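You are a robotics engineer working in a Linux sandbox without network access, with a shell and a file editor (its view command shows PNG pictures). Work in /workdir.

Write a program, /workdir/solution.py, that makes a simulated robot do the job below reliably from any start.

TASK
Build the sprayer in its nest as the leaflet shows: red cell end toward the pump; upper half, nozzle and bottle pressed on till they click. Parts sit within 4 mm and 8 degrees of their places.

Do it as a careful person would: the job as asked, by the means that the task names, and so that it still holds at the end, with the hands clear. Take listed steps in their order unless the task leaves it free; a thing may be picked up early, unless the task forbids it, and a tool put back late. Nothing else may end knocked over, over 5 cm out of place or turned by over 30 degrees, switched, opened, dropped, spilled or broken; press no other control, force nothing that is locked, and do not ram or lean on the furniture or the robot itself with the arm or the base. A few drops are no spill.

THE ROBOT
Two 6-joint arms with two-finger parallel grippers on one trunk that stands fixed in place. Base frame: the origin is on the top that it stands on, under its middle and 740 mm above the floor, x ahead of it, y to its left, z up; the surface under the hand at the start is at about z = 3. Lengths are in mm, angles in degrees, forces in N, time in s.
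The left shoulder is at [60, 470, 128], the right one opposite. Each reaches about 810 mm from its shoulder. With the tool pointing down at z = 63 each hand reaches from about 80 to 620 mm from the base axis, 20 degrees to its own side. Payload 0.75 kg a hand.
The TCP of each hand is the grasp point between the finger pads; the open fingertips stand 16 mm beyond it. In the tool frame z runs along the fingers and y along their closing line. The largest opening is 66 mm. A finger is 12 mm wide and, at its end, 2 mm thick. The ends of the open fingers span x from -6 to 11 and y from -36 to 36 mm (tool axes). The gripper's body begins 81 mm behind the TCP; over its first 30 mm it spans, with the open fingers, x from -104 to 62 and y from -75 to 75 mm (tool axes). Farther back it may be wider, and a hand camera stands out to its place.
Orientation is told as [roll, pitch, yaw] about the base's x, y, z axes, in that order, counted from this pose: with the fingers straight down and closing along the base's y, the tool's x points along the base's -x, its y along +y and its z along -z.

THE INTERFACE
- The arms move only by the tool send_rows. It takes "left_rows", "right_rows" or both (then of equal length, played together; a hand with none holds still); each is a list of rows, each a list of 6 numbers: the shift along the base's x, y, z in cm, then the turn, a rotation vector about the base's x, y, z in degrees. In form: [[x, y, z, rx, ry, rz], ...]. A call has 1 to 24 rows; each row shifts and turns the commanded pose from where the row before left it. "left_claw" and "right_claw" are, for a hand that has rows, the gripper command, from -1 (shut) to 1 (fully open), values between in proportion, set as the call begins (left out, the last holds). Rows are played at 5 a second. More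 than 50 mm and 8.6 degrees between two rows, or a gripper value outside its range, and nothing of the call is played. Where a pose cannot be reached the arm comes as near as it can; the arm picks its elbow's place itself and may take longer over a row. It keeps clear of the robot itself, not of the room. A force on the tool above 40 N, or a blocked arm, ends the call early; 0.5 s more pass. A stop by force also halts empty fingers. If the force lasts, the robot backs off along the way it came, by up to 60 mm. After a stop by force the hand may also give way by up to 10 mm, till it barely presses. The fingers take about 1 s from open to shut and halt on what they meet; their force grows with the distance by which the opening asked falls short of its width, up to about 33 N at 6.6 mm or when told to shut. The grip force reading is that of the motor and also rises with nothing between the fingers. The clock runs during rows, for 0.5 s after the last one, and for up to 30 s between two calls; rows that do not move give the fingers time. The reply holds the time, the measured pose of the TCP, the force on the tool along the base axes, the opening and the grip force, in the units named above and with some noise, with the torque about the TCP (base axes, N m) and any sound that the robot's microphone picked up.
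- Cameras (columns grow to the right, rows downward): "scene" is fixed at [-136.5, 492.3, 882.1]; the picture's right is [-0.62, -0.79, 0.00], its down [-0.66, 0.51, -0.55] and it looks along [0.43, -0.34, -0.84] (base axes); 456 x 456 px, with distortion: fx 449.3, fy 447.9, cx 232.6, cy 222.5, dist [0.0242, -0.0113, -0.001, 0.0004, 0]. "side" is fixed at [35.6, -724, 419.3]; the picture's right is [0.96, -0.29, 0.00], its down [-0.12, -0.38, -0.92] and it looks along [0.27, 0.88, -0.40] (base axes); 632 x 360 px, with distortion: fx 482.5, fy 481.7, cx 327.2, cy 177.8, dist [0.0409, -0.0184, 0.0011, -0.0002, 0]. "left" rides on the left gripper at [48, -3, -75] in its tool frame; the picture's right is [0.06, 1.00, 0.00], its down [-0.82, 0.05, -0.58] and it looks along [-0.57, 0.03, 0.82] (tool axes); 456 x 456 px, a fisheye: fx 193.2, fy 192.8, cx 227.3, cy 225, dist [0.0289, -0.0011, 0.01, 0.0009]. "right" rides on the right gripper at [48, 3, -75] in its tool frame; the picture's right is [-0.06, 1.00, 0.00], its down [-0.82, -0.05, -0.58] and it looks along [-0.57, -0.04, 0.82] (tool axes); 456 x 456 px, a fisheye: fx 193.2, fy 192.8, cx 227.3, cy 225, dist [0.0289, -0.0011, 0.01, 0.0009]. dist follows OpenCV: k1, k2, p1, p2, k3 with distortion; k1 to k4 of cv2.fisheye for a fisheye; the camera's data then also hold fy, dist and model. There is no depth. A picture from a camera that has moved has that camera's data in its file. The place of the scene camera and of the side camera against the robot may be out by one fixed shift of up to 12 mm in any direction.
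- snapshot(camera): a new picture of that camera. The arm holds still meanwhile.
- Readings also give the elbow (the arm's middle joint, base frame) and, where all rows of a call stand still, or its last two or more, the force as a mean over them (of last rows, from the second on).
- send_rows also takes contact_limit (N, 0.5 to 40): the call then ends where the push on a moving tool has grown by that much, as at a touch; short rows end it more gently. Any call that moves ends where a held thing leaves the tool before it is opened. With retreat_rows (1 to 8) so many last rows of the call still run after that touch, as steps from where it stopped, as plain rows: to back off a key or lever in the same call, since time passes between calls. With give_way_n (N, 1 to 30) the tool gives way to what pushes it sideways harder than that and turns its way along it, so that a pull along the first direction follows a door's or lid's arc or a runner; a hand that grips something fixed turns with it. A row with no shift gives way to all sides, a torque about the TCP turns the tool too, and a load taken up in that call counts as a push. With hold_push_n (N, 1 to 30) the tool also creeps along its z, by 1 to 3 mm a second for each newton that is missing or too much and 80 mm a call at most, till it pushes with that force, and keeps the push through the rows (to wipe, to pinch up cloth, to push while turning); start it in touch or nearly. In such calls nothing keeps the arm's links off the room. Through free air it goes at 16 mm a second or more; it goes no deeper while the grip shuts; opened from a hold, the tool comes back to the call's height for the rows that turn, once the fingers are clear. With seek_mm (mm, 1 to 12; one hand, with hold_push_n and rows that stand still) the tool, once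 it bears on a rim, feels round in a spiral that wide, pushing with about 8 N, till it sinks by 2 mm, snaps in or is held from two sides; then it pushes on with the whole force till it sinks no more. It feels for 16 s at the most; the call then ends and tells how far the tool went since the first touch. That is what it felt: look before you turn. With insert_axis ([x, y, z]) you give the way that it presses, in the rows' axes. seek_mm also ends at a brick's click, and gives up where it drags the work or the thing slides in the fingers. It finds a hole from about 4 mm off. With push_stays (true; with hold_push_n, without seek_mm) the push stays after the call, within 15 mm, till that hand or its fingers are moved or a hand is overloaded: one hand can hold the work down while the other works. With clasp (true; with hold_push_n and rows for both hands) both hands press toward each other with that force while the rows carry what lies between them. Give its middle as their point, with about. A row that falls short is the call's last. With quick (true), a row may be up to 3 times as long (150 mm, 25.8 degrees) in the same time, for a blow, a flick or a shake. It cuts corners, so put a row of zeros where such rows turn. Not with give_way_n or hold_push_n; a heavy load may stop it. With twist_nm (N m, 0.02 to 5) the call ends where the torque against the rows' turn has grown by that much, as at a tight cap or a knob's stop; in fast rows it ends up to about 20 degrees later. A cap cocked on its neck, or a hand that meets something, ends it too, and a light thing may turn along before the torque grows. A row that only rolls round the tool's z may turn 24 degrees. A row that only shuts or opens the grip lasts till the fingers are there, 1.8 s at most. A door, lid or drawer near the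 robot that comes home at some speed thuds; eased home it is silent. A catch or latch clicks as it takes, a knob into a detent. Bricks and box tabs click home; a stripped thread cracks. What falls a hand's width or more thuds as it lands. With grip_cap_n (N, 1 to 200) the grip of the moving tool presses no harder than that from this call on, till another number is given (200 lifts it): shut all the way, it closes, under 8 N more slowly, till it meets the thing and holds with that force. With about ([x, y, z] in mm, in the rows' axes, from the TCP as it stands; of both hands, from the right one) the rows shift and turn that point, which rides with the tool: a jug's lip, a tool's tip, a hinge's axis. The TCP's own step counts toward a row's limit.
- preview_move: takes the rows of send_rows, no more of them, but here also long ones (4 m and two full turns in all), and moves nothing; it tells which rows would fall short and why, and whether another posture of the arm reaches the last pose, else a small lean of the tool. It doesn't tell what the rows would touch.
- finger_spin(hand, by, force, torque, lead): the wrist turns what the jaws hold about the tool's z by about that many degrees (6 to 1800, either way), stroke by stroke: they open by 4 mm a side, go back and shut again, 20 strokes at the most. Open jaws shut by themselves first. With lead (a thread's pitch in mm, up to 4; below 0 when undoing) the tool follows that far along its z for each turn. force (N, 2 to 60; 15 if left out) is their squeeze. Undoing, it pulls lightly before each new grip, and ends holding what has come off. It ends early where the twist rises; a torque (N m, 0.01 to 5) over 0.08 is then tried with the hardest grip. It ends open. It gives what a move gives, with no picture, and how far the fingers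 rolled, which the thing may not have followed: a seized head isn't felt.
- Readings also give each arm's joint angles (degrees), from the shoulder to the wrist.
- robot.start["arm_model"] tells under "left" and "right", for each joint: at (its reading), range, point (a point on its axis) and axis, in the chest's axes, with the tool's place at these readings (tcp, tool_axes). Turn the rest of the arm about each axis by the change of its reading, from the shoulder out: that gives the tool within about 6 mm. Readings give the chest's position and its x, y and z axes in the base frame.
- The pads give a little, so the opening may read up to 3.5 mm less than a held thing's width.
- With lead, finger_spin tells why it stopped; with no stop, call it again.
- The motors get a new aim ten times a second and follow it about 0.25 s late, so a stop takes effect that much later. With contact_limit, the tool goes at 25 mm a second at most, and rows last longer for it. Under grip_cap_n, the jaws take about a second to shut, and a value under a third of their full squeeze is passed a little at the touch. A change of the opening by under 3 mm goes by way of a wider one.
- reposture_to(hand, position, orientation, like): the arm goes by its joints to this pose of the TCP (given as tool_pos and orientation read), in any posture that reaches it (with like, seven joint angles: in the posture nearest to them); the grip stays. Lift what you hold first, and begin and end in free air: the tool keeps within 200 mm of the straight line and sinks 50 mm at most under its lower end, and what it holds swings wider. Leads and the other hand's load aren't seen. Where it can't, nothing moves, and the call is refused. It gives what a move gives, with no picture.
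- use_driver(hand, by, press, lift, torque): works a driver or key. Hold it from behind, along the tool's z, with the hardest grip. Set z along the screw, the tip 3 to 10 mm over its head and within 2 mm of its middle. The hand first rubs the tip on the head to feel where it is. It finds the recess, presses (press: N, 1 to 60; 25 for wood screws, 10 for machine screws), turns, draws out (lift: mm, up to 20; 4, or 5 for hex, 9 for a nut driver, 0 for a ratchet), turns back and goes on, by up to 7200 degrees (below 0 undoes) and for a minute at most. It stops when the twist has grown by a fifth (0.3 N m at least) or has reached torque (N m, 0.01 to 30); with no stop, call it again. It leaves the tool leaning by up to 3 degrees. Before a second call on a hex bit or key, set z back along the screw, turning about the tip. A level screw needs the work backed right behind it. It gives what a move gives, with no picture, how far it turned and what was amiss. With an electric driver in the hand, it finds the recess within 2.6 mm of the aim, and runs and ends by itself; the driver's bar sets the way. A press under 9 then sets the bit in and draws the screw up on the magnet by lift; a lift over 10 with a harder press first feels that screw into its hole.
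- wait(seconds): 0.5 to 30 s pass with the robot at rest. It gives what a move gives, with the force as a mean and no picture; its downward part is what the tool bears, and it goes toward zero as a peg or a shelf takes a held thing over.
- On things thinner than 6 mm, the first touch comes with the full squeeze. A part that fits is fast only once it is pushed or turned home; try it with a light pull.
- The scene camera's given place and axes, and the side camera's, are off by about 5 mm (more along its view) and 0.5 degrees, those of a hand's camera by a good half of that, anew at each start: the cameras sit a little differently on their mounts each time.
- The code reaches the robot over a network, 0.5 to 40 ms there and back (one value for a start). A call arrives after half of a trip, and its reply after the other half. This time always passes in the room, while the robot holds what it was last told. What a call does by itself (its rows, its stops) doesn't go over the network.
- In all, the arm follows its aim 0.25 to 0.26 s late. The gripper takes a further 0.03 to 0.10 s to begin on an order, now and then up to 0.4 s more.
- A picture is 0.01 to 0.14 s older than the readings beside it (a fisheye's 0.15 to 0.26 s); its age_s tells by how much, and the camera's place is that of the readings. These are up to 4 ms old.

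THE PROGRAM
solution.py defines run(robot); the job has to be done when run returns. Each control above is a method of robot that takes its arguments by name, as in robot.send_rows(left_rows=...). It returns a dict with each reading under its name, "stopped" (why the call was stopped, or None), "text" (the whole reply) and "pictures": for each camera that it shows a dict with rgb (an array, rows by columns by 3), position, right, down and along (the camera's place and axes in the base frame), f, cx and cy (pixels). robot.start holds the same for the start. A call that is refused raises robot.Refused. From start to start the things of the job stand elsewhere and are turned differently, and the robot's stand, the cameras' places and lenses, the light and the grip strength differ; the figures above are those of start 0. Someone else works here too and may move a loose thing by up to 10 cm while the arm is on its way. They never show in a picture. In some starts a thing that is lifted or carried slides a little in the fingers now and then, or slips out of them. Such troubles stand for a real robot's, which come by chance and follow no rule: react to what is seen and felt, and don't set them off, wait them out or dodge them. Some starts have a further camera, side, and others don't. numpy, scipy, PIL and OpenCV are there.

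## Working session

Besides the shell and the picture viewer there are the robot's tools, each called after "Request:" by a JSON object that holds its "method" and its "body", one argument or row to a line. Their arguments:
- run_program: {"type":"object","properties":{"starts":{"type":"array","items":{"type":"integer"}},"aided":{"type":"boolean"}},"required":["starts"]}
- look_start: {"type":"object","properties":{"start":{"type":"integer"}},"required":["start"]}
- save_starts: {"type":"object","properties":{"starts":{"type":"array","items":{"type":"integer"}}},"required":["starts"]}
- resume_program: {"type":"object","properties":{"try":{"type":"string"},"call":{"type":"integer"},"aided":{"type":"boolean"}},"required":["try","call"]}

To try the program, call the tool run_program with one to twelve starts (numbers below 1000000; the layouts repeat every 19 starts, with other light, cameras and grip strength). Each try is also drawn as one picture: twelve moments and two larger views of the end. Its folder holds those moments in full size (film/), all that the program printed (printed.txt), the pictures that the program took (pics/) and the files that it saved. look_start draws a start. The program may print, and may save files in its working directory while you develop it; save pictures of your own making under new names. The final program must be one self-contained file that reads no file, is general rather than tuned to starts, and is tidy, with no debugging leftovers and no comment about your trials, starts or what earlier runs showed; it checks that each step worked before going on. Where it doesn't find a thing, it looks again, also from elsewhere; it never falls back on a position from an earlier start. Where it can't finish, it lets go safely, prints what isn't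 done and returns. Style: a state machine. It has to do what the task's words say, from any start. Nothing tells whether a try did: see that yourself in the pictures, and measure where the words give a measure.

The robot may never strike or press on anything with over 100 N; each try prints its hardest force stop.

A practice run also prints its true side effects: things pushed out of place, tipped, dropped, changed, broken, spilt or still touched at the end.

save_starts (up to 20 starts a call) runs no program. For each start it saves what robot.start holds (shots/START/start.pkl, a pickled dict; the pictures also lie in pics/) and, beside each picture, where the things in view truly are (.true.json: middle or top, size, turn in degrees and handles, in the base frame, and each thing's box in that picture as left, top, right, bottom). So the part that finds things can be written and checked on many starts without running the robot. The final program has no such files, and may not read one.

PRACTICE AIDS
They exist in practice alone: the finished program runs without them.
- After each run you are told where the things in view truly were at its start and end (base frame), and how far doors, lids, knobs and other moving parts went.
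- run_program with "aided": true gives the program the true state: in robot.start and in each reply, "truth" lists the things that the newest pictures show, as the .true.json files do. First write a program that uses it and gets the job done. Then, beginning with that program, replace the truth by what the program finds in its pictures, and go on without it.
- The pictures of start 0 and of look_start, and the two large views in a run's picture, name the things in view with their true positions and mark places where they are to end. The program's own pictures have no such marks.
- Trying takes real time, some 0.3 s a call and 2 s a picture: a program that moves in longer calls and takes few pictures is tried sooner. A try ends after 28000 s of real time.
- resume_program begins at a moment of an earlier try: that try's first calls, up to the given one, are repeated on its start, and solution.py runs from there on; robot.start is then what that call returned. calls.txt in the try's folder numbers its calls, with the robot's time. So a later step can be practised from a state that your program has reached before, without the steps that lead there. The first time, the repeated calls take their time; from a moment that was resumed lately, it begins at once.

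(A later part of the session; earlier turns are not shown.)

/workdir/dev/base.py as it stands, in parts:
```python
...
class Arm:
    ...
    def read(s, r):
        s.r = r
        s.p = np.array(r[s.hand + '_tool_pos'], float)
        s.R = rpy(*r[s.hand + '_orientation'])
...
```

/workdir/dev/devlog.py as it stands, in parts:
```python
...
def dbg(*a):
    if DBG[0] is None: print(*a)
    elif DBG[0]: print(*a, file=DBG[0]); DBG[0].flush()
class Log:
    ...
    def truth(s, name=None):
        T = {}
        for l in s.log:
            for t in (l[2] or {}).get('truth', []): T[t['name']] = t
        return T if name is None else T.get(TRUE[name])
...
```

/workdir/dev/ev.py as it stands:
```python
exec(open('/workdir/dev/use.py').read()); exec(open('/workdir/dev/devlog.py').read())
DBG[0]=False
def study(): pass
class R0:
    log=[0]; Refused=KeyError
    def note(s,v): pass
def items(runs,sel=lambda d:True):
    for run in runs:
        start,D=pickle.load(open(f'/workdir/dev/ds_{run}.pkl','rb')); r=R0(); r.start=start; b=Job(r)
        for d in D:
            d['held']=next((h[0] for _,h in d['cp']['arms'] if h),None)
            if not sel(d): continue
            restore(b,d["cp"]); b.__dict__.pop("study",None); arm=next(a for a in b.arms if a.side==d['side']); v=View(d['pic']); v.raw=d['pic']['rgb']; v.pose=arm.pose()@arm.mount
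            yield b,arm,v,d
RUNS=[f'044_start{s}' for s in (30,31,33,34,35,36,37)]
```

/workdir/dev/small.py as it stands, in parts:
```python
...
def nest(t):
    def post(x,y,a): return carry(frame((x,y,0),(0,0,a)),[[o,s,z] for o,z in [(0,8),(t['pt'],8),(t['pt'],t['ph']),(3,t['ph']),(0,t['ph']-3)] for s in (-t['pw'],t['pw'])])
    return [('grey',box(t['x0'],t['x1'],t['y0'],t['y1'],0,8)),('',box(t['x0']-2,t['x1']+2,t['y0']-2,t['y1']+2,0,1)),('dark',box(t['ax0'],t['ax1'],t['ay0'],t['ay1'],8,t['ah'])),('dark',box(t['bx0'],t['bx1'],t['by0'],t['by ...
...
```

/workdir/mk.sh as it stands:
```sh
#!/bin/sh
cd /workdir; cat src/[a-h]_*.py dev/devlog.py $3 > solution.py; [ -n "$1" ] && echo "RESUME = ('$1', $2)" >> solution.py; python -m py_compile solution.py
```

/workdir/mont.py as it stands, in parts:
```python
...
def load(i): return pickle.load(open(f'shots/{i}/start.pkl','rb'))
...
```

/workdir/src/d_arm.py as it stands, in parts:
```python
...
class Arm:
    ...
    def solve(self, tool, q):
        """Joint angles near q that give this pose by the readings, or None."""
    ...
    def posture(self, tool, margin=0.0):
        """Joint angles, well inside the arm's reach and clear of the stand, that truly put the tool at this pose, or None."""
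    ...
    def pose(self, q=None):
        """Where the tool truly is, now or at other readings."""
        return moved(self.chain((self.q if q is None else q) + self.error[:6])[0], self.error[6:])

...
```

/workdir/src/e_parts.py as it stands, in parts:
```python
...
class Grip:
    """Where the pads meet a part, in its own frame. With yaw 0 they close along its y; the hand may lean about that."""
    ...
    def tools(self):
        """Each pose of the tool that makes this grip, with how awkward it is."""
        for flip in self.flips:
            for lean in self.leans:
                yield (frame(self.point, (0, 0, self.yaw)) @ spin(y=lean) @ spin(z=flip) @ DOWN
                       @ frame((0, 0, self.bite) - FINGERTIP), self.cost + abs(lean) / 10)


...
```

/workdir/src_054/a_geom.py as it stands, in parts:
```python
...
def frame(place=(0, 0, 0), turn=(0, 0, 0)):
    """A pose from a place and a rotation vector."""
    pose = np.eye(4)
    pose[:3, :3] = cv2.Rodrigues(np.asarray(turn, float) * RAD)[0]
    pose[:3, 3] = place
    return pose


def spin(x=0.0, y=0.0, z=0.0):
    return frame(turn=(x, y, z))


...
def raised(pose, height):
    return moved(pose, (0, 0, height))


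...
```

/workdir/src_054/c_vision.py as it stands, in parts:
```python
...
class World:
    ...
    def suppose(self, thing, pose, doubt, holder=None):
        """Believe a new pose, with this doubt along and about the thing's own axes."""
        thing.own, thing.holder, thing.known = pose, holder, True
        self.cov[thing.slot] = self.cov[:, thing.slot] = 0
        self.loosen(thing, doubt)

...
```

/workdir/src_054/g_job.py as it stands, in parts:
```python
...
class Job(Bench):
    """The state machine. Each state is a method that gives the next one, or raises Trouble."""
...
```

```bash
cd /workdir && grep -n "STATE push bottle" runs/054_start90/dbg.txt | head -3; awk '/STATE push bottle/{f=1} f' runs/054_start90/dbg.txt | cut -c1-170 | head -70
```

```text
409:STATE push bottle call 510
431:STATE push bottle call 546
441:STATE push bottle call 562
STATE push bottle call 510
   look 512 r nest 0.92/0.26 lower half 0.55/0.48 bottle 0.92/0.83
   look 514 r nest 0.95/0.21 lower half 0.45/0.40 bottle 0.92/0.83
   settle 0 [-0.  -0.1  0.4  0.4  0.   0.1]
   look 516 r nest 0.95/0.19 lower half 0.57/0.36 bottle 0.99/0.82
   settle 6 [-0.   0.5  0.5  0.6 -0.5  0.2]
   offset bottle [-23.1  -0.6  -0.2  -0.    0.5  -0.2] T [198, -29, 26] -89 90 [7, 45]
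   push [-20.2   0.2  -0.5  -0.    0.    0.1] [ 1.6  7.3 -0.7]
   push [-17.6  -0.1  -0.5  -0.    0.1   0.3] [-2.5 -5.6  1.2]
   push [-17.1   0.3  -0.6  -0.    0.2   0.4] [-3.4 -7.2  2.4]
   push [-16.8   0.5  -0.6  -0.    0.2   0.5] [-3.3 -4.7  3.3]
   push [-16.3   1.5  -0.3  -0.    0.3   0. ] [-6.4 -7.7  3.7]
   push [-16.1   1.7  -0.2  -0.    0.2   0.1] [-8.  -7.3  4.9]
   push [-15.7   2.7  -0.3  -0.    0.6  -0.1] [-11.3 -11.    7.2]
   HEARD snap 3
   look 531 r nest 0.95/0.13 lower half 0.59/0.35 bottle 1.00/0.68
   HEARD pop, pop 1
   settle 9 [ 0.1  0.  -0.4 -0.5 -1.6 -0.1]
   offset bottle [-23.3   0.1   0.6   0.    1.6   0.1] T [196, -30, 27] -88 89 [7, 47]
   push [-15.6  -1.6   0.   -0.    0.   -0.2] [-2.3 -5.5  1.8]
SETBACK a latch has come undone
STATE recover bottle call 541
STATE push bottle call 546
   look 548 r nest 0.92/0.24 lower half 0.59/0.49 bottle 0.95/0.82
   look 550 r nest 0.95/0.20 lower half 0.46/0.41 bottle 0.95/0.82
   settle 2 [-0.2  0.4  0.5  0.3 -0.3 -0. ]
   look 554 r nest 0.95/0.18 lower half 0.57/0.36 bottle 0.99/0.82
   settle 3 [ 0.2  0.1  0.  -0.  -0.2  0.1]
   offset bottle [-23.2  -0.1   0.3   0.    0.2  -0.1] T [199, -33, 27] -89 90 [9, 46]
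   push [-19.8  -0.8  -0.2  -0.    0.2  -0.1] [-2.  -5.7  0.4]
SETBACK a latch has come undone
STATE recover bottle call 558
STATE push bottle call 562
   look 564 r nest 0.90/0.25 lower half 0.61/0.49 bottle 0.90/0.82
   look 566 r nest 0.92/0.19 lower half 0.43/0.40 bottle 0.99/0.82
   settle 1 [-0.2  1.   0.3  0.3  0.2  0.1]
   look 569 r nest 0.92/0.19 lower half 0.37/0.36 bottle 1.00/0.82
   settle 0 [-0.1 -0.1 -0.5  0.1  0.3  0. ]
   offset bottle [-22.9   0.1   0.8  -0.   -0.3  -0. ] T [200, -33, 28] -88 91 [9, 47]
   push [-20.4   0.4  -0.6   0.    0.1  -0. ] [-2.  -6.1  0.6]
SETBACK a latch has come undone
STATE recover bottle call 570
STATE push bottle call 574
   look 576 r nest 0.94/0.25 lower half 0.60/0.48 bottle 0.95/0.82
   look 578 r nest 0.92/0.21 lower half 0.43/0.44 bottle 0.95/0.82
   settle 0 [-0.2  0.1 -2.9  0.   0.1  0.1]
   look 580 r nest 0.95/0.19 lower half 0.45/0.37 bottle 0.99/0.82
   settle 5 [-0.4 -0.3 -0.1  0.4  0.3  0.1]
   offset bottle [-22.5   0.2   0.4  -0.   -0.2  -0.1] T [201, -32, 28] -88 90 [9, 47]
   push [-19.6  -0.6   0.9  -0.   -0.1  -0.1] [ 1.4  5.  -1.8]
SETBACK a latch has come undone
STATE recover bottle call 586
STATE push bottle call 590
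   look 592 r nest 0.98/0.25 lower half 0.61/0.48 bottle 0.94/0.82
   look 594 r nest 0.91/0.19 lower half 0.35/0.44 bottle 0.99/0.82
   settle 0 [-0.3  0.3 -0.9  0.1  0.   0.1]
   look 596 r nest 0.93/0.19 lower half 0.38/0.36 bottle 1.00/0.82
   settle 5 [ 0.1 -0.1  0.4  0.1  0.8 -0.2]
   offset bottle [-23.    0.1  -0.1  -0.   -0.8   0.2] T [200, -33, 26] -88 90 [8, 45]
   push [-20.8  -0.2  -0.4  -0.   -0.   -0.1] [-1.8 -6.   0.1]
SETBACK a latch has come undone
STATE recover bottle call 602
STATE push bottle call 606
   look 608 r nest 0.94/0.25 lower half 0.58/0.50 bottle 0.86/0.82
   look 610 r nest 0.90/0.20 lower half 0.39/0.45 bottle 0.94/0.83
   settle 1 [-0.1  0.7  0.4  0.7 -0.5 -0.1]
   look 613 r nest 0.93/0.18 lower half 0.31/0.34 bottle 0.99/0.83
   settle 1 [ 0.3 -0.   0.1  0.2 -0.   0.1]
   offset bottle [-23.3   0.    0.2  -0.    0.   -0.1] T [200, -33, 27] -88 90 [5, 49]
   push [-19.4   0.5   0.2  -0.    0.1   0.1] [-2.3 -6.7  0.1]
```

```bash
cd /workdir && for s in 98 102 104; do echo == $s; awk '/STATE fetch nozzle/{f=1} f' runs/054_start$s/dbg.txt | grep -v "  push" | cut -c1-170 | head -28; done
```

```text
== 98
STATE fetch nozzle call 584
   plan nozzle 7.5 right [ 0 -1  0] 7 lean 17 roll 20.0
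   look 588 r nest 0.98/0.27 nozzle 0.96/1.00
   look 590 r nest 1.00/0.16 nozzle 0.94/1.00
   settle 2 [-0.2 -0.6 -0.3 -0.1 -0.3  0.1]
   settle 0 [ 0.8  0.7  0.5 -0.2 -0.   0.2]
   gripped nozzle 19.3 [ 0.9 -4.2 -0.1  1.  -0.4  0. ]
SETBACK the fingers did not close on the nozzle
STATE recover nozzle call 595
STATE choose nozzle call 599
STATE fetch nozzle call 599
   plan nozzle 5.3 right [ 0 -1  0] 7 lean 26 roll 0.0
   look 601 r nest 0.98/0.26 nozzle 0.98/1.00
   look 603 r nest 1.00/0.15 nozzle 1.00/1.00
   settle 0 [ 0.4 -0.1 -0.2 -0.2  0.3 -0.1]
   settle 2 [ 0.9 -0.6  0.3 -0.1 -0.6 -0.2]
   gripped nozzle 16.6 [-0.5 -0.2  0.9 -0.6 -0.   0.3]
   look 610 r nest 0.93/0.26 nozzle 0.86/0.59
STATE push nozzle call 610
   look 612 r nest 0.95/0.31 lower half 0.72/0.42 nozzle 0.94/0.57
   widened lower half 0 [0.43 0.33] [0.83 0.31]
   look 614 r nest 0.99/0.27 lower half 0.83/0.31 nozzle 0.94/0.57
   settle 2 [ 0.3  0.6  1.2  0.4 -0.3 -0.2]
   look 618 r nest 0.97/0.26 lower half 0.61/0.31 nozzle 0.97/0.57
   settle 4 [-0.7 -0.1 -0.2 -0.1  0.2  0.3]
   offset nozzle [  0.8 -18.9   0.5   0.1  -0.   -0.3] T [244, -140, 33] -180 90 [23, 42]
   HEARD snap 2
STATE release nozzle call 628
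== 102
STATE fetch nozzle call 329
   plan nozzle 7.9 right [ 0 -1  0] 7 lean 17 roll 20.0
   look 333 r nest 1.00/0.24 nozzle 1.00/1.00
   look 335 r nest 1.00/0.14 nozzle 1.00/1.00
   settle 0 [-0.4  1.1  0.   0.2  0.3  0.2]
   settle 0 [-0.8  0.  -0.7  0.   0.1  0.4]
   gripped nozzle 19.4 [-0.1 -4.2  1.3  1.  -0.3 -0. ]
SETBACK the fingers did not close on the nozzle
STATE recover nozzle call 338
STATE choose nozzle call 342
STATE fetch nozzle call 342
   plan nozzle 6.3 right [ 0 -1  0] 7 lean 26 roll 0.0
   look 344 r nest 1.00/0.26 nozzle 0.98/1.00
   look 346 r nest 1.00/0.14 nozzle 0.99/1.00
   settle 0 [ 0.  -0.1 -1.   0.3  0.3 -0.3]
   settle 0 [-1.1 -0.1 -0.3  0.1  0.2 -0.1]
   gripped nozzle 16.7 [-0.6 -5.7  2.   0.9 -0.4 -0.1]
   look 351 r nest 1.00/0.24 nozzle 0.75/0.60
STATE push nozzle call 351
   look 353 r nest 0.99/0.30 lower half 0.74/0.40 nozzle 0.80/0.61
   look 355 r nest 0.99/0.27 lower half 0.50/0.33 nozzle 0.80/0.62
   settle 2 [-0.1  0.1 -0.3 -0.  -0.2  0.2]
   look 359 r nest 1.00/0.27 lower half 0.42/0.34 nozzle 0.80/0.62
   settle 1 [-0.2  0.5 -0.2 -0.2  0.3  0. ]
   offset nozzle [  0.3 -19.4   0.6   0.2  -0.   -0. ] T [244, -143, 33] 8 89 [23, 44]
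   HEARD snap 2
STATE release nozzle call 368
STATE check nozzle call 372
== 104
STATE fetch nozzle call 441
   plan nozzle 8.8 right [ 0 -1  0] 7 lean 17 roll 20.0
   look 444 r nest 0.99/0.27 nozzle 0.99/1.00
   look 446 r nest 1.00/0.16 nozzle 0.98/1.00
   settle 2 [-0.3 -0.6  0.1  0.1 -0.2  0.1]
   settle 1 [0.4 0.5 0.5 0.6 0.  0.1]
   gripped nozzle 19.4 [ 1.1 -2.2 -0.4  0.6  0.4 -0.1]
SETBACK the fingers did not close on the nozzle
STATE recover nozzle call 452
STATE choose nozzle call 456
STATE fetch nozzle call 456
   plan nozzle 7.2 right [ 0 -1  0] 7 lean 26 roll 0.0
   look 458 r nest 0.99/0.26 nozzle 0.99/1.00
   look 460 r nest 1.00/0.15 nozzle 0.98/1.00
   settle 2 [ 0.1 -0.8  0.1  0.2 -0.4  0.1]
   settle 2 [ 0.1 -0.2  0.2 -0.2 -0.4 -0.2]
   gripped nozzle 16.6 [ 0.1 -0.2  1.4 -0.5 -0.1 -0.1]
   look 469 r nest 1.00/0.23 nozzle 0.91/0.62
STATE push nozzle call 469
   look 471 r nest 0.90/0.31 lower half 0.66/0.38 nozzle 0.91/0.64
   widened lower half 0 [0.52 0.32] [0.77 0.33]
   look 473 r nest 0.94/0.29 lower half 0.77/0.33 nozzle 1.00/0.64
   settle 1 [ 0.8 -0.2 -0.1 -0.9 -0.4 -0.2]
   look 476 r nest 0.90/0.27 lower half 0.81/0.35 nozzle 1.00/0.64
   settle 8 [-0.3 -0.3  0.1 -0.   0.5 -0.2]
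   offset nozzle [  0.4 -18.7   0.2   0.   -0.    0.2] T [196, -95, 30] 1 89 [18, 43]
   HEARD snap 2
STATE release nozzle call 493
```

```bash
cd /workdir && cat dev/plan_rand.py | head -60; cat dev/pushes2.py
```

```text
exec(open('/workdir/dev/ev.py').read())
TR=pickle.load(open('/workdir/dev/truth.pkl','rb'))
rng=np.random.default_rng(1)
mode=sys.argv[1]
for s in range(19):
    r=R0(); r.start=pickle.load(open(f'/workdir/shots/{s}/start.pkl','rb')); b=Job(r); d=TR[s]
    off=((np.array(d['sprayer bottle']['centre'][:2])-[239,-322])/50).round()*50
    b.world.suppose(b.nest,frame((285+off[0],-20+off[1],0)),np.ones(6))
    for n,t in b.things.items():
        b.world.suppose(t,b.nest.own@t.part.stock if t.part.stock is not None else true_pose(n,d[TRUE[n]]),np.ones(6)); b.bound_leaflet(t)
    o=[]
    for n,t in b.things.items():
        if mode!='all' and n.split()[0] not in mode: pass
        else:
            c,w=b.plan(t,t.pose,b.target(t)); txt=''
            if w: txt='%s%.1f/e%d/l%d'%(w[0].side[0].upper(),c,w[0].posture(b.target(t)@w[2])[2],round(math.acos(min(1,-(b.target(t)@w[2])[2,2]))/RAD))
            if c>5 and t.part.entry is None:
                c2,w2,p=b.relay(t)
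                if c2+2<min(c,11): txt='relay%.1f'%c2+'(%s)'%txt
            o.append(n[:3]+':'+(txt or 'NONE'))
        b.seated.append(t); t.own=b.target(t)
    print(s,round(b.leaflet_end),*o)
import pickle,re,glob,sys,numpy as np,math
np.set_printoptions(precision=1,suppress=True,linewidth=200)
for name,tn,ref in (('bottle','sprayer bottle',(-13,-57.9)),('nozzle','spray nozzle',(59,-108))):
  A=[]
  for d in sorted(sum([glob.glob('/workdir/runs/'+p) for p in sys.argv[1:]],[])):
    L=pickle.load(open(d+'/log.pkl','rb')); lines=open(d+'/dbg.txt').read().split('\n'); call=0; st=''
    for i,l in enumerate(lines):
        if l.startswith('STATE'): st=l
        m=re.match(r'   offset %s \[(.*?)\] T \[(.*?)\]'%name,l)
        m2=re.match(r'   look (\d+)',l)
        if m2: call=int(m2[1])
        if m and 'push' in st:
            off=np.array(m[1].split(),float); c=np.array(m[2].split(','),float)
            h={t['name']:t for t in L[call][2].get('truth',[])}.get('lower housing half')
            if not h: continue
            a=math.radians(h['yaw']+90); R=np.array([[math.cos(a),-math.sin(a)],[math.sin(a),math.cos(a)]])
            rel=R.T@(c[:2]-h['centre'][:2])-ref
            j=i+1
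            while lines[j].startswith('   push') : j+=1
            ok='snap' in lines[j]
            k=1 if name=='bottle' else 0
            A.append((rel[k]-off[k],c[2]-27.5-off[2],ok,off[k],off[2]))
            if not ok: print(d[-12:],name,'est',off[:3],'true',rel,c[2],len(lines[i+1:j]),lines[j-1])
            if not ok and '054_start90' in d: break
  A=np.array(A); print(name,len(A),'ok',A[:,2].mean().round(2),'err side',A[:,0].mean().round(2),A[:,0].std().round(2),'err z',A[:,1].mean().round(2),A[:,1].std().round(2))
```

```bash
cd /workdir && ./mk.sh && python dev/plan_rand.py "bottle nozzle"; cat > /tmp/noz.py <<'E'
exec(open('/workdir/dev/ev.py').read())
for s in (3,9,4,14):
    r=R0(); r.start=pickle.load(open(f'/workdir/shots/{s}/start.pkl','rb')); b=Job(r)
    TR=pickle.load(open('/workdir/dev/truth.pkl','rb')); d=TR[s]
    off=((np.array(d['sprayer bottle']['centre'][:2])-[239,-322])/50).round()*50
    b.world.suppose(b.nest,frame((285+off[0],-20+off[1],0)),np.ones(6))
    t=b.things['nozzle']; pose=b.nest.own@t.part.stock; arm=b.arms[1]
    print(s,off,arm.range[2])
    for lean in (-17,-10,-25):
      g=Grip((0,-1,0),17.5,90,bite=1.2,room=7,leans=(lean,),flips=(180,)); hold,_=next(g.tools())
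      o=[]
      for roll in (0,5,10,20,-10):
        T=pose@spin(y=roll)@hold
        q=arm.solve(T,arm.posture(raised(T,0)) if arm.posture(T) is not None else arm.posture(pose@spin(y=20)@next(t.part.grips[0].tools())[0]) if s in (3,4,9,14) else arm.q)
        q2=arm.solve(raised(T,20),q)
        o.append('%d: %.1f/%.1f'%(roll,q[2],q2[2]))
      print('  lean',lean,*o)
E
python /tmp/noz.py; python dev/pushes2.py "05*_*" | tail -30
```

```text
0 180 noz:R1.9/e97/l17 bot:R0.7/e79/l0
1 180 noz:R2.0/e106/l17 bot:R2.0/e88/l10
2 180 noz:R2.0/e106/l17 bot:R2.0/e88/l10
3 180 noz:R7.7/e121/l17 bot:R5.1/e97/l20
4 180 noz:R3.9/e114/l17 bot:R3.5/e95/l10
5 158 noz:R1.9/e87/l17 bot:R0.1/e71/l0
6 180 noz:R2.0/e106/l17 bot:R2.0/e88/l10
7 180 noz:R7.7/e121/l17 bot:R5.1/e97/l20
8 180 noz:R2.0/e106/l17 bot:R2.0/e88/l10
9 180 noz:R8.7/e116/l17 bot:R4.0/e91/l10
10 180 noz:R2.0/e106/l17 bot:R2.0/e88/l10
11 114 noz:R1.9/e97/l17 bot:R0.7/e79/l0
12 180 noz:R1.9/e96/l17 bot:R0.5/e85/l0
13 180 noz:R7.7/e121/l17 bot:R5.1/e97/l20
14 180 noz:R3.1/e105/l17 bot:R1.9/e85/l0
15 173 noz:R3.1/e105/l17 bot:R1.9/e85/l0
16 180 noz:R3.1/e105/l17 bot:R1.9/e85/l0
17 180 noz:R1.9/e87/l17 bot:R0.1/e71/l0
18 180 noz:R1.9/e104/l17 bot:R1.1/e91/l10
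3 [-100.    0.] [  2. 178.]
  lean -17 0: 150.6/148.7 5: 147.6/145.8 10: 144.7/143.0 20: 138.9/137.5 -10: 156.5/154.4
  lean -10 0: 147.9/146.0 5: 145.0/143.2 10: 142.1/140.4 20: 136.4/135.0 -10: 153.7/151.6
  lean -25 0: 153.2/151.4 5: 150.3/148.6 10: 147.4/145.8 20: 141.7/140.4 -10: 159.2/157.2
9 [-150.   50.] [  2. 178.]
  lean -17 0: 152.9/150.9 5: 150.7/148.8 10: 148.4/146.6 20: 143.7/142.2 -10: 157.2/155.1
  lean -10 0: 148.9/147.0 5: 146.8/144.9 10: 144.6/142.8 20: 140.1/138.6 -10: 153.0/150.9
  lean -25 0: 157.2/155.3 5: 154.9/153.0 10: 152.5/150.8 20: 147.8/146.4 -10: 161.7/159.6
4 [-50.   0.] [  2. 178.]
  lean -17 0: 141.8/140.2 5: 138.6/137.0 10: 135.3/133.9 20: 129.0/127.7 -10: 148.4/146.6
  lean -10 0: 139.5/137.8 5: 136.3/134.6 10: 133.0/131.5 20: 126.6/125.3 -10: 146.0/144.2
  lean -25 0: 144.1/142.5 5: 140.9/139.4 10: 137.7/136.4 20: 131.5/130.4 -10: 150.5/148.9
14 [-50.  50.] [  2. 178.]
  lean -17 0: 137.8/136.2 5: 134.7/133.2 10: 131.6/130.2 20: 125.5/124.2 -10: 143.9/142.3
  lean -10 0: 134.6/133.0 5: 131.5/130.0 10: 128.5/127.0 20: 122.3/121.0 -10: 140.7/139.0
  lean -25 0: 141.0/139.5 5: 137.9/136.6 10: 134.9/133.6 20: 128.9/127.8 -10: 147.1/145.5
/054_start90 bottle est [-23.3   0.1   0.6] true [-23.   -1.1] 27.0 1    push [-15.6  -1.6   0.   -0.    0.   -0.2] [-2.3 -5.5  1.8]
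bottle 35 ok 0.97 err side -1.0 1.25 err z -0.4 0.46
/050_start74 nozzle est [  0.6 -18.8   0.3] true [  1. -16.] 30.0 13    push [ 6.4  8.1  1.1  0.1 -0.  -0.7] [-4.5 -8.8  1.3]
/050_start74 nozzle est [  0.6 -19.    0.5] true [-18.1 -29. ] 30.0 12    push [ 1.7  9.3 -0.8  0.  -0.  -0.1] [-5.7 -6.2  0.1]
/050_start74 nozzle est [  0.6 -19.1   0.7] true [-21.6 -30.6] 30.0 11    push [-0.9  9.1  0.5 -0.1  0.   0.1] [-6.1 -5.2  0.6]
/050_start74 nozzle est [  0.1 -18.5   0.1] true [-22.6 -30.5] 30.0 11    push [ 0.6  8.9 -0.1  0.   0.  -0.2] [-5.7 -5.   0.6]
/050_start74 nozzle est [  0.2 -19.3   0.5] true [-21.7 -31.6] 30.0 11    push [-0.1  9.6 -0.6 -0.  -0.  -0.1] [-5.6 -5.4  0.2]
/050_start74 nozzle est [  0.2 -18.8   0.9] true [-21.6 -30.6] 30.0 11    push [ 0.8  9.2  1.5  0.  -0.   0.1] [-4.2 -4.6  0.7]
/050_start74 nozzle est [ -0.2 -18.7  -0.3] true [-23.8 -32.3] 29.0 10    push [-0.2  8.3  0.2 -0.  -0.   0.1] [-6.1 -6.  -0.3]
/050_start74 nozzle est [  0.  -19.6  -0.1] true [-22.8 -32.5] 30.0 11    push [ 0.1  9.3 -0.3  0.1  0.  -0.3] [-5.8 -5.9  0.1]
/050_start74 nozzle est [ -0.7 -19.3   0.3] true [-23.8 -32.3] 30.0 11    push [-0.9  9.1  0.2  0.1  0.   0.3] [-5.9 -6.1 -0.4]
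/050_start74 nozzle est [ -0.3 -18.5   0.1] true [-23.7 -31.3] 30.0 11    push [ 0.1  8.2 -0.3  0.1 -0.  -0.2] [-5.9 -6.1 -0.4]
/050_start74 nozzle est [ -0.  -19.1   0.3] true [-23.8 -32.3] 30.0 11    push [-0.4  8.7  1.   0.2  0.  -0.1] [-5.8 -5.8  0.2]
/050_start74 nozzle est [  0.4 -19.2   0.8] true [-22.8 -32.5] 30.0 11    push [ 0.   9.3 -0.3 -0.   0.   0.1] [-5.8 -5.9 -0.4]
/050_start74 nozzle est [  0.6 -18.5   0.8] true [-22.7 -31.5] 31.0 10    push [-0.2  8.1  0.2  0.1  0.  -0.2] [-4.3 -4.1  1.2]
/050_start74 nozzle est [ -0.4 -19.2  -0.1] true [-23.8 -32.3] 31.0 11    push [-0.7  9.6 -0.2  0.   0.  -0. ] [-6.  -5.1  0.1]
/050_start74 nozzle est [ -0.  -19.7   0. ] true [-26.3 -32.9] 31.0 11    push [ 0.3  9.3  0.6 -0.  -0.  -0.1] [-4.  -3.6  0.8]
/050_start74 nozzle est [ -0.7 -18.5   0.7] true [-26.2 -31.9] 30.0 11    push [ 0.3  9.5  0.2 -0.1 -0.  -0. ] [-5.6 -5.5  0.4]
/050_start74 nozzle est [  0.3 -18.6   1. ] true [-26.2 -31.9] 31.0 11    push [ 0.6  8.7 -0.2 -0.1  0.  -0.1] [-5.6 -5.3  0.1]
/050_start74 nozzle est [ -0.4 -18.8   1. ] true [-26.2 -31.9] 30.0 12    push [-0.3  8.9 -0.9  0.   0.  -0. ] [-5.2 -4.9  0.5]
/050_start74 nozzle est [ -0.1 -18.7   0.5] true [-26.2 -31.9] 30.0 11    push [-0.5  8.6 -1.  -0.1 -0.  -0.1] [-5.8 -5.4  0.1]
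/050_start74 nozzle est [  0.9 -19.1   1. ] true [-25.2 -32.1] 31.0 11    push [ 1.4  8.2  0.7 -0.  -0.  -0. ] [-5.4 -5.1  0.3]
/050_start74 nozzle est [  0.4 -19.1   0.5] true [-26.2 -31.9] 30.0 11    push [-1.5  8.4 -0.2  0.1  0.   0.1] [-5.2 -5.   0.4]
/050_start74 nozzle est [  0.4 -19.2  -0.6] true [-25.2 -32.1] 29.0 11    push [-0.3  9.3 -0.5 -0.  -0.   0. ] [-5.5 -5.4  0.4]
/050_start74 nozzle est [  0.3 -18.4   0.6] true [-25.2 -32.1] 30.0 11    push [-0.5  8.8  0.8  0.1 -0.  -0.2] [-3.2 -3.1  1.4]
/050_start74 nozzle est [  0.2 -19.2   1. ] true [-26.2 -31.9] 31.0 11    push [ 0.5  8.2  0.4 -0.   0.  -0.2] [-5.5 -5.1  1. ]
/054_start96 nozzle est [ -0.2 -19.2  -0. ] true [  1.8 -16.1] 30.0 7    push [-0.5 -2.5 -1.  -0.3  0.   0.2] [ -8.3 -10.9   2.2]
nozzle 59 ok 0.58 err side -8.89 12.28 err z 2.17 1.02
```

```bash
cd /workdir && cat > /tmp/noz2.py <<'E'
import pickle,re,glob,sys,numpy as np
for d in sorted(glob.glob('/workdir/runs/04[5-9]_*')+glob.glob('/workdir/runs/05*_*')):
    s=int(d.split('start')[1])
    if s%19 not in (3,7,13,9): continue
    try: lines=open(d+'/dbg.txt').read().split('\n'); L=pickle.load(open(d+'/log.pkl','rb'))
    except Exception: continue
    plan=''
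    for i,l in enumerate(lines):
        m=re.match(r'   look (\d+)',l)
        if m: call=int(m[1])
        if 'plan nozzle' in l: plan=l[14:]
        if 'gripped nozzle' in l:
            el=max(x[2].get('right_joint angles',[0]*7)[3] for x in L[call:call+12])
            print(d[-12:],s%19,plan,'|',l[17:],'elbow',el,[x for x in lines[i-8:i+3] if 'CUT' in x])
E
python /tmp/noz2.py; grep -l "CUT" runs/04[5-9]*/dbg.txt runs/05*/dbg.txt | while read f; do echo $f $(grep -c CUT $f) $(grep CUT $f | head -1 | cut -c1-200); done
```

```text
/046_start41 3  5.4 right [ 0 -1  0] 7 lean 17 |  16.5 [-0.7 -1.   0.1  0.3 -0.   0.2] elbow 149.6 []
/046_start45 7  5.7 right [ 0 -1  0] 7 lean 17 |  16.7 [ 0.1 -0.5  0.1 -0.7  0.  -0.1] elbow 150.7 []
/046_start47 9  6.2 right [ 0 -1  0] 7 lean 17 |  16.6 [ 0.6  0.6  0.  -0.7 -0.2 -0.2] elbow 152.9 []
/046_start51 13  5.8 right [ 0 -1  0] 7 lean 17 |  16.7 [-0.2 -1.2 -0.7  0.   0.1 -0.4] elbow 151.3 []
/048_start60 3  5.4 right [ 0 -1  0] 7 lean 17 |  16.6 [-0.5 -0.2  0.1 -0.   0.1 -0.2] elbow 149.4 []
/049_start66 9  6.2 right [ 0 -1  0] 7 lean 17 |  16.5 [ 1.4 -1.3 -0.2  0.7  0.5 -0.6] elbow 153.2 []
/049_start70 13  5.9 right [ 0 -1  0] 7 lean 17 |  16.3 [ 0.6 -0.5  0.1  0.3 -0.  -0. ] elbow 151.7 []
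/050_start64 7  5.8 right [ 0 -1  0] 7 lean 17 roll 0.0 |  16.6 [ 1.6 -0.4 -0.2  0.4  0.7 -0.2] elbow 151.3 []
/050_start66 9  6.2 right [ 0 -1  0] 7 lean 17 roll 0.0 |  16.4 [-0.4 -1.2 -0.2  0.4 -0.2 -0.2] elbow 153.3 []
/051_start79 3  5.4 right [ 0 -1  0] 7 lean 17 roll 0.0 |  16.4 [-0.2 -0.9 -0.4  0.4 -0.2 -0. ] elbow 149.9 []
/051_start85 9  6.2 right [ 0 -1  0] 7 lean 17 roll 0.0 |  16.4 [ 1.3 -0.4 -0.6  0.4  0.6 -0.5] elbow 153.2 []
/051_start89 13  5.8 right [ 0 -1  0] 7 lean 17 roll 0.0 |  16.7 [-1.1 -1.2 -0.1  0.  -0.4  0. ] elbow 151.3 []
054_start102 7  7.9 right [ 0 -1  0] 7 lean 17 roll 20.0 |  19.4 [-0.1 -4.2  1.3  1.  -0.3 -0. ] elbow 139.6 []
054_start102 7  6.3 right [ 0 -1  0] 7 lean 26 roll 0.0 |  16.7 [-0.6 -5.7  2.   0.9 -0.4 -0.1] elbow 139.6 []
054_start104 9  8.8 right [ 0 -1  0] 7 lean 17 roll 20.0 |  19.4 [ 1.1 -2.2 -0.4  0.6  0.4 -0.1] elbow 143.7 []
054_start104 9  7.2 right [ 0 -1  0] 7 lean 26 roll 0.0 |  16.6 [ 0.1 -0.2  1.4 -0.5 -0.1 -0.1] elbow 143.8 []
/054_start98 3  7.5 right [ 0 -1  0] 7 lean 17 roll 20.0 |  19.3 [ 0.9 -4.2 -0.1  1.  -0.4  0. ] elbow 138.2 []
/054_start98 3  5.3 right [ 0 -1  0] 7 lean 26 roll 0.0 |  16.6 [-0.5 -0.2  0.9 -0.6 -0.   0.3] elbow 137.5 []
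runs/046_start41/dbg.txt 1 CUT right None ["right hand out of reach, approached as far as the arm can: row 5 (row 5: the arm would meet the robot's body; short by 3.0 mm and 0.0 degrees)"]
runs/046_start43/dbg.txt 2 CUT right stopped in row 7 (right hand): the held thing left the tool; the commanded pose is now the measured one []
runs/048_start55/dbg.txt 2 CUT left stopped in row 24 (left hand): the held thing left the tool; the commanded pose is now the measured one []
runs/048_start60/dbg.txt 2 CUT right None ["right hand out of reach, approached as far as the arm can: row 6 (row 6: the arm would meet the robot's body; short by 4.0 mm and 0.0 degrees)"]
runs/049_start55/dbg.txt 1 CUT left stopped in row 1 (left hand): the held thing left the tool; the commanded pose is now the measured one []
runs/049_start64/dbg.txt 1 CUT left stopped in row 1 (left hand): the held thing left the tool; the commanded pose is now the measured one []
runs/049_start67/dbg.txt 1 CUT left stopped in row 6 (left hand): the held thing left the tool; the commanded pose is now the measured one []
runs/050_start66/dbg.txt 1 CUT left stopped in row 1 (left hand): the held thing left the tool; the commanded pose is now the measured one []
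runs/051_start79/dbg.txt 3 CUT right None ["right hand out of reach, approached as far as the arm can: row 7 (row 7: the arm would meet the robot's body; short by 3.0 mm and 0.0 degrees)"]
runs/054_start90/dbg.txt 1 CUT left stopped in row 11 (left hand): the held thing left the tool; the commanded pose is now the measured one []
runs/054_start94/dbg.txt 1 CUT left stopped in row 6 (left hand): the held thing left the tool; the commanded pose is now the measured one []
```

```bash
cd /workdir && for r in 046_start41 048_start60 051_start79; do echo == $r; grep -B6 -A3 "CUT" runs/$r/dbg.txt | cut -c1-150 | head -12; done; awk '/STATE fetch pump/{f=1} f' runs/054_start98/dbg.txt | grep "plan\|STATE" | head -30
```

```text
== 046_start41
STATE choose nozzle call 580
STATE fetch bottle call 580
   plan bottle 4.5 right [-5  0  0] 9.0 lean 0
   look 583 r nest 0.87/0.50 bottle 1.00/1.00
   look 585 r nest 0.90/0.48 bottle 1.00/1.00
   settle 0 [-0.5 -0.  -1.  -0.4  0.3  0.1]
CUT right None ["right hand out of reach, approached as far as the arm can: row 5 (row 5: the arm would meet the robot's body; short by 3.0 mm and 0.0
SETBACK the right arm was stopped: out of reach
STATE recover bottle call 588
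STATE choose bottle call 592
== 048_start60
STATE choose nozzle call 464
STATE fetch bottle call 464
   plan bottle 4.3 right [-5  0  0] 9.0 lean 0
   look 467 r nest 0.91/0.48 bottle 1.00/1.00
   look 469 r nest 0.96/0.45 bottle 1.00/1.00
   settle 1 [ 1.  -0.7  1.2  0.  -0.   0.2]
CUT right None ["right hand out of reach, approached as far as the arm can: row 6 (row 6: the arm would meet the robot's body; short by 4.0 mm and 0.0
SETBACK the right arm was stopped: out of reach
STATE recover bottle call 473
STATE choose bottle call 477
STATE fetch bottle call 477
   plan bottle 4.6 right [-5  0  0] 9.0 lean 10
== 051_start79
STATE choose nozzle call 401
STATE fetch bottle call 401
   plan bottle 4.4 right [-5  0  0] 9.0 lean 0 roll 0.0
   look 404 r nest 0.88/0.49 bottle 1.00/1.00
   look 406 r nest 0.90/0.47 bottle 1.00/1.00
   settle 1 [ 0.1  1.3  0.4  0.5 -0.2  0. ]
CUT right None ["right hand out of reach, approached as far as the arm can: row 7 (row 7: the arm would meet the robot's body; short by 3.0 mm and 0.0
SETBACK it found no way there; nothing moved
STATE recover bottle call 408
STATE choose bottle call 412
STATE fetch bottle call 412
   plan bottle 4.6 right [-5  0  0] 9.0 lean 10 roll 0.0
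STATE fetch pump call 111
   plan pump 0.2 right [0 0 0] 9 lean 3 roll 0.0
STATE bed pump call 121
STATE check pump call 134
STATE choose pump call 137
STATE fetch collar call 137
   plan collar 1.8 right [0 0 7] 6 lean 10 roll 0.0
STATE slot collar call 148
STATE release collar call 198
STATE check collar call 202
STATE choose collar call 203
STATE fetch muzzle plate call 203
   plan muzzle plate 0.3 right [ 0  0 11] 7 lean 0 roll 0.0
STATE slot muzzle plate call 216
STATE recover muzzle plate call 306
STATE slot muzzle plate call 310
STATE recover muzzle plate call 389
STATE slot muzzle plate call 393
STATE release muzzle plate call 433
STATE check muzzle plate call 437
STATE choose muzzle plate call 440
STATE fetch switch panel call 440
   plan switch panel 3.2 right [ 0  0 11] 7 lean 20 roll 0.0
STATE slot switch panel call 452
STATE release switch panel call 502
STATE check switch panel call 506
STATE choose switch panel call 511
STATE inspect upper half call 511
STATE choose upper half call 516
STATE fetch upper half call 516
```

```bash
cd /workdir && awk '/STATE fetch muzzle/{f=1} f' runs/054_start92/dbg.txt | grep -v "settle\|touch" | cut -c1-150 | head -50; cat /tmp/tr2.py
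```

```text
STATE fetch muzzle plate call 173
   plan muzzle plate 0.3 right [ 0  0 11] 7 lean 0 roll 0.0
   look 175 r nest 0.92/0.32 lower half 0.58/0.25 muzzle plate 0.96/1.00
   look 177 r nest 0.96/0.31 lower half 0.87/0.14 muzzle plate 1.00/0.98
   gripped muzzle plate 4.4 [ 0.2  0.3  0.3  0.1 -0.1  0.1]
   look 184 r nest 0.92/0.30 lower half 0.62/0.17 muzzle plate 0.87/0.62
STATE slot muzzle plate call 184
   look 186 r nest 0.94/0.30 lower half 0.59/0.36 muzzle plate 0.67/0.59
   look 189 r nest 0.93/0.24 lower half 0.61/0.38 muzzle plate 0.84/0.58
   look 203 r nest 0.93/0.25 lower half 0.61/0.34 muzzle plate 0.73/0.58
   look 215 r nest 0.97/0.22 lower half 0.64/0.36 muzzle plate 0.72/0.58
   felt 4.13 -2.28
   offset muzzle plate [-0.1  2.3  4.   0.1 -0.8 -0.1] T [295, -69, 30] 1 90 [13, 47]
   look 218 r nest 0.94/0.23 lower half 0.91/0.30 muzzle plate 0.72/0.59
   look 232 r nest 0.95/0.21 lower half 0.84/0.27 muzzle plate 0.78/0.56
   felt 4.19 -0.06
   offset muzzle plate [ 0.2 -0.6  4.6 -0.6 -1.7  0.1] T [295, -73, 30] 1 89 [13, 48]
   look 235 r nest 0.91/0.23 lower half 0.91/0.30 muzzle plate 0.74/0.56
   look 250 r nest 0.97/0.20 lower half 0.84/0.29 muzzle plate 0.76/0.55
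   felt 4.2 -0.01
   offset muzzle plate [ 0.2 -1.   4.8 -0.9 -1.6  0.2] T [295, -73, 30] 1 88 [13, 47]
   look 253 r nest 0.93/0.21 lower half 0.84/0.28 muzzle plate 0.69/0.55
   widened lower half 0 [0.58 0.33] [0.75 0.3 ]
   look 267 r nest 0.94/0.19 lower half 0.75/0.30 muzzle plate 0.84/0.55
   felt 3.98 0.22
   offset muzzle plate [ 0.2 -0.   4.5 -0.3 -1.2  0.3] T [295, -71, 30] 1 89 [13, 47]
   look 270 r nest 0.93/0.22 lower half 0.81/0.32 muzzle plate 0.92/0.58
   look 285 r nest 0.87/0.20 lower half 0.56/0.34 muzzle plate 0.82/0.53
   felt 4.15 -0.17
   offset muzzle plate [ 0.1  0.6  4.5 -0.8 -1.7  0.1] T [295, -71, 30] 1 88 [13, 47]
SETBACK the muzzle plate does not go down into its groove
STATE recover muzzle plate call 285
STATE slot muzzle plate call 289
   look 291 r nest 0.91/0.31 lower half 0.78/0.39 muzzle plate 0.78/0.56
   look 294 r nest 0.90/0.23 lower half 0.68/0.36 muzzle plate 0.91/0.57
   look 307 r nest 0.91/0.22 lower half 0.60/0.35 muzzle plate 0.89/0.54
   look 317 r nest 0.94/0.21 lower half 0.60/0.36 muzzle plate 0.92/0.55
   felt 3.27 -1.42
   offset muzzle plate [ 0.   0.4  4.3 -0.2  0.4 -0.1] T [294, -71, 30] 1 89 [12, 48]
   look 320 r nest 0.93/0.23 lower half 0.83/0.29 muzzle plate 0.83/0.59
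   look 330 r nest 0.97/0.20 lower half 0.66/0.36 muzzle plate 0.98/0.54
   felt 3.05 0.23
   offset muzzle plate [-0.   2.3  4.4  0.5 -0.6  0.5] T [294, -70, 30] 2 90 [13, 48]
   look 333 r nest 0.91/0.22 lower half 0.86/0.31 muzzle plate 0.85/0.58
   look 344 r nest 0.86/0.20 lower half 0.86/0.29 muzzle plate 0.98/0.58
   felt -1.84 4.89
   offset muzzle plate [ 2.4 -3.6 -0.7 -0.2 -0.5  0. ] T [297, -76, 25] 1 89 [7, 43]
   look 347 r nest 0.87/0.22 lower half 0.78/0.32 muzzle plate 0.85/0.58
   look 358 r nest 0.88/0.22 lower half 0.54/0.35 muzzle plate 0.92/0.54
   felt 3.35 -5.19
import sys,pickle,glob,numpy as np
np.set_printoptions(precision=1,suppress=True,linewidth=220)
L=pickle.load(open(glob.glob(f'/workdir/runs/{sys.argv[1]}*')[0]+'/log.pkl','rb'))
for i in range(int(sys.argv[2]),int(sys.argv[3])):
    n,kw,r=L[i]
    T={t['name']:t for t in r.get('truth',[])}
    tt=' '.join('%s %s %s %s'%(w,[int(c) for c in T[k]['centre']],int(T[k]['yaw']),T[k]['tilt']) for w in sys.argv[4:] for k in T if w in k)
    if n!='send_rows': print(i,n,tt); continue
    s='left' if 'left_rows' in kw else 'right'; R=np.array(kw[s+'_rows']); 
    print(i,s[0],len(R),np.array(r[s+'_tool_pos']),np.array(r[s+'_orientation']),'F',np.array(r[s+'_wrist_force']),r[s+'_opening'],tt,r.get('heard') or '')
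```

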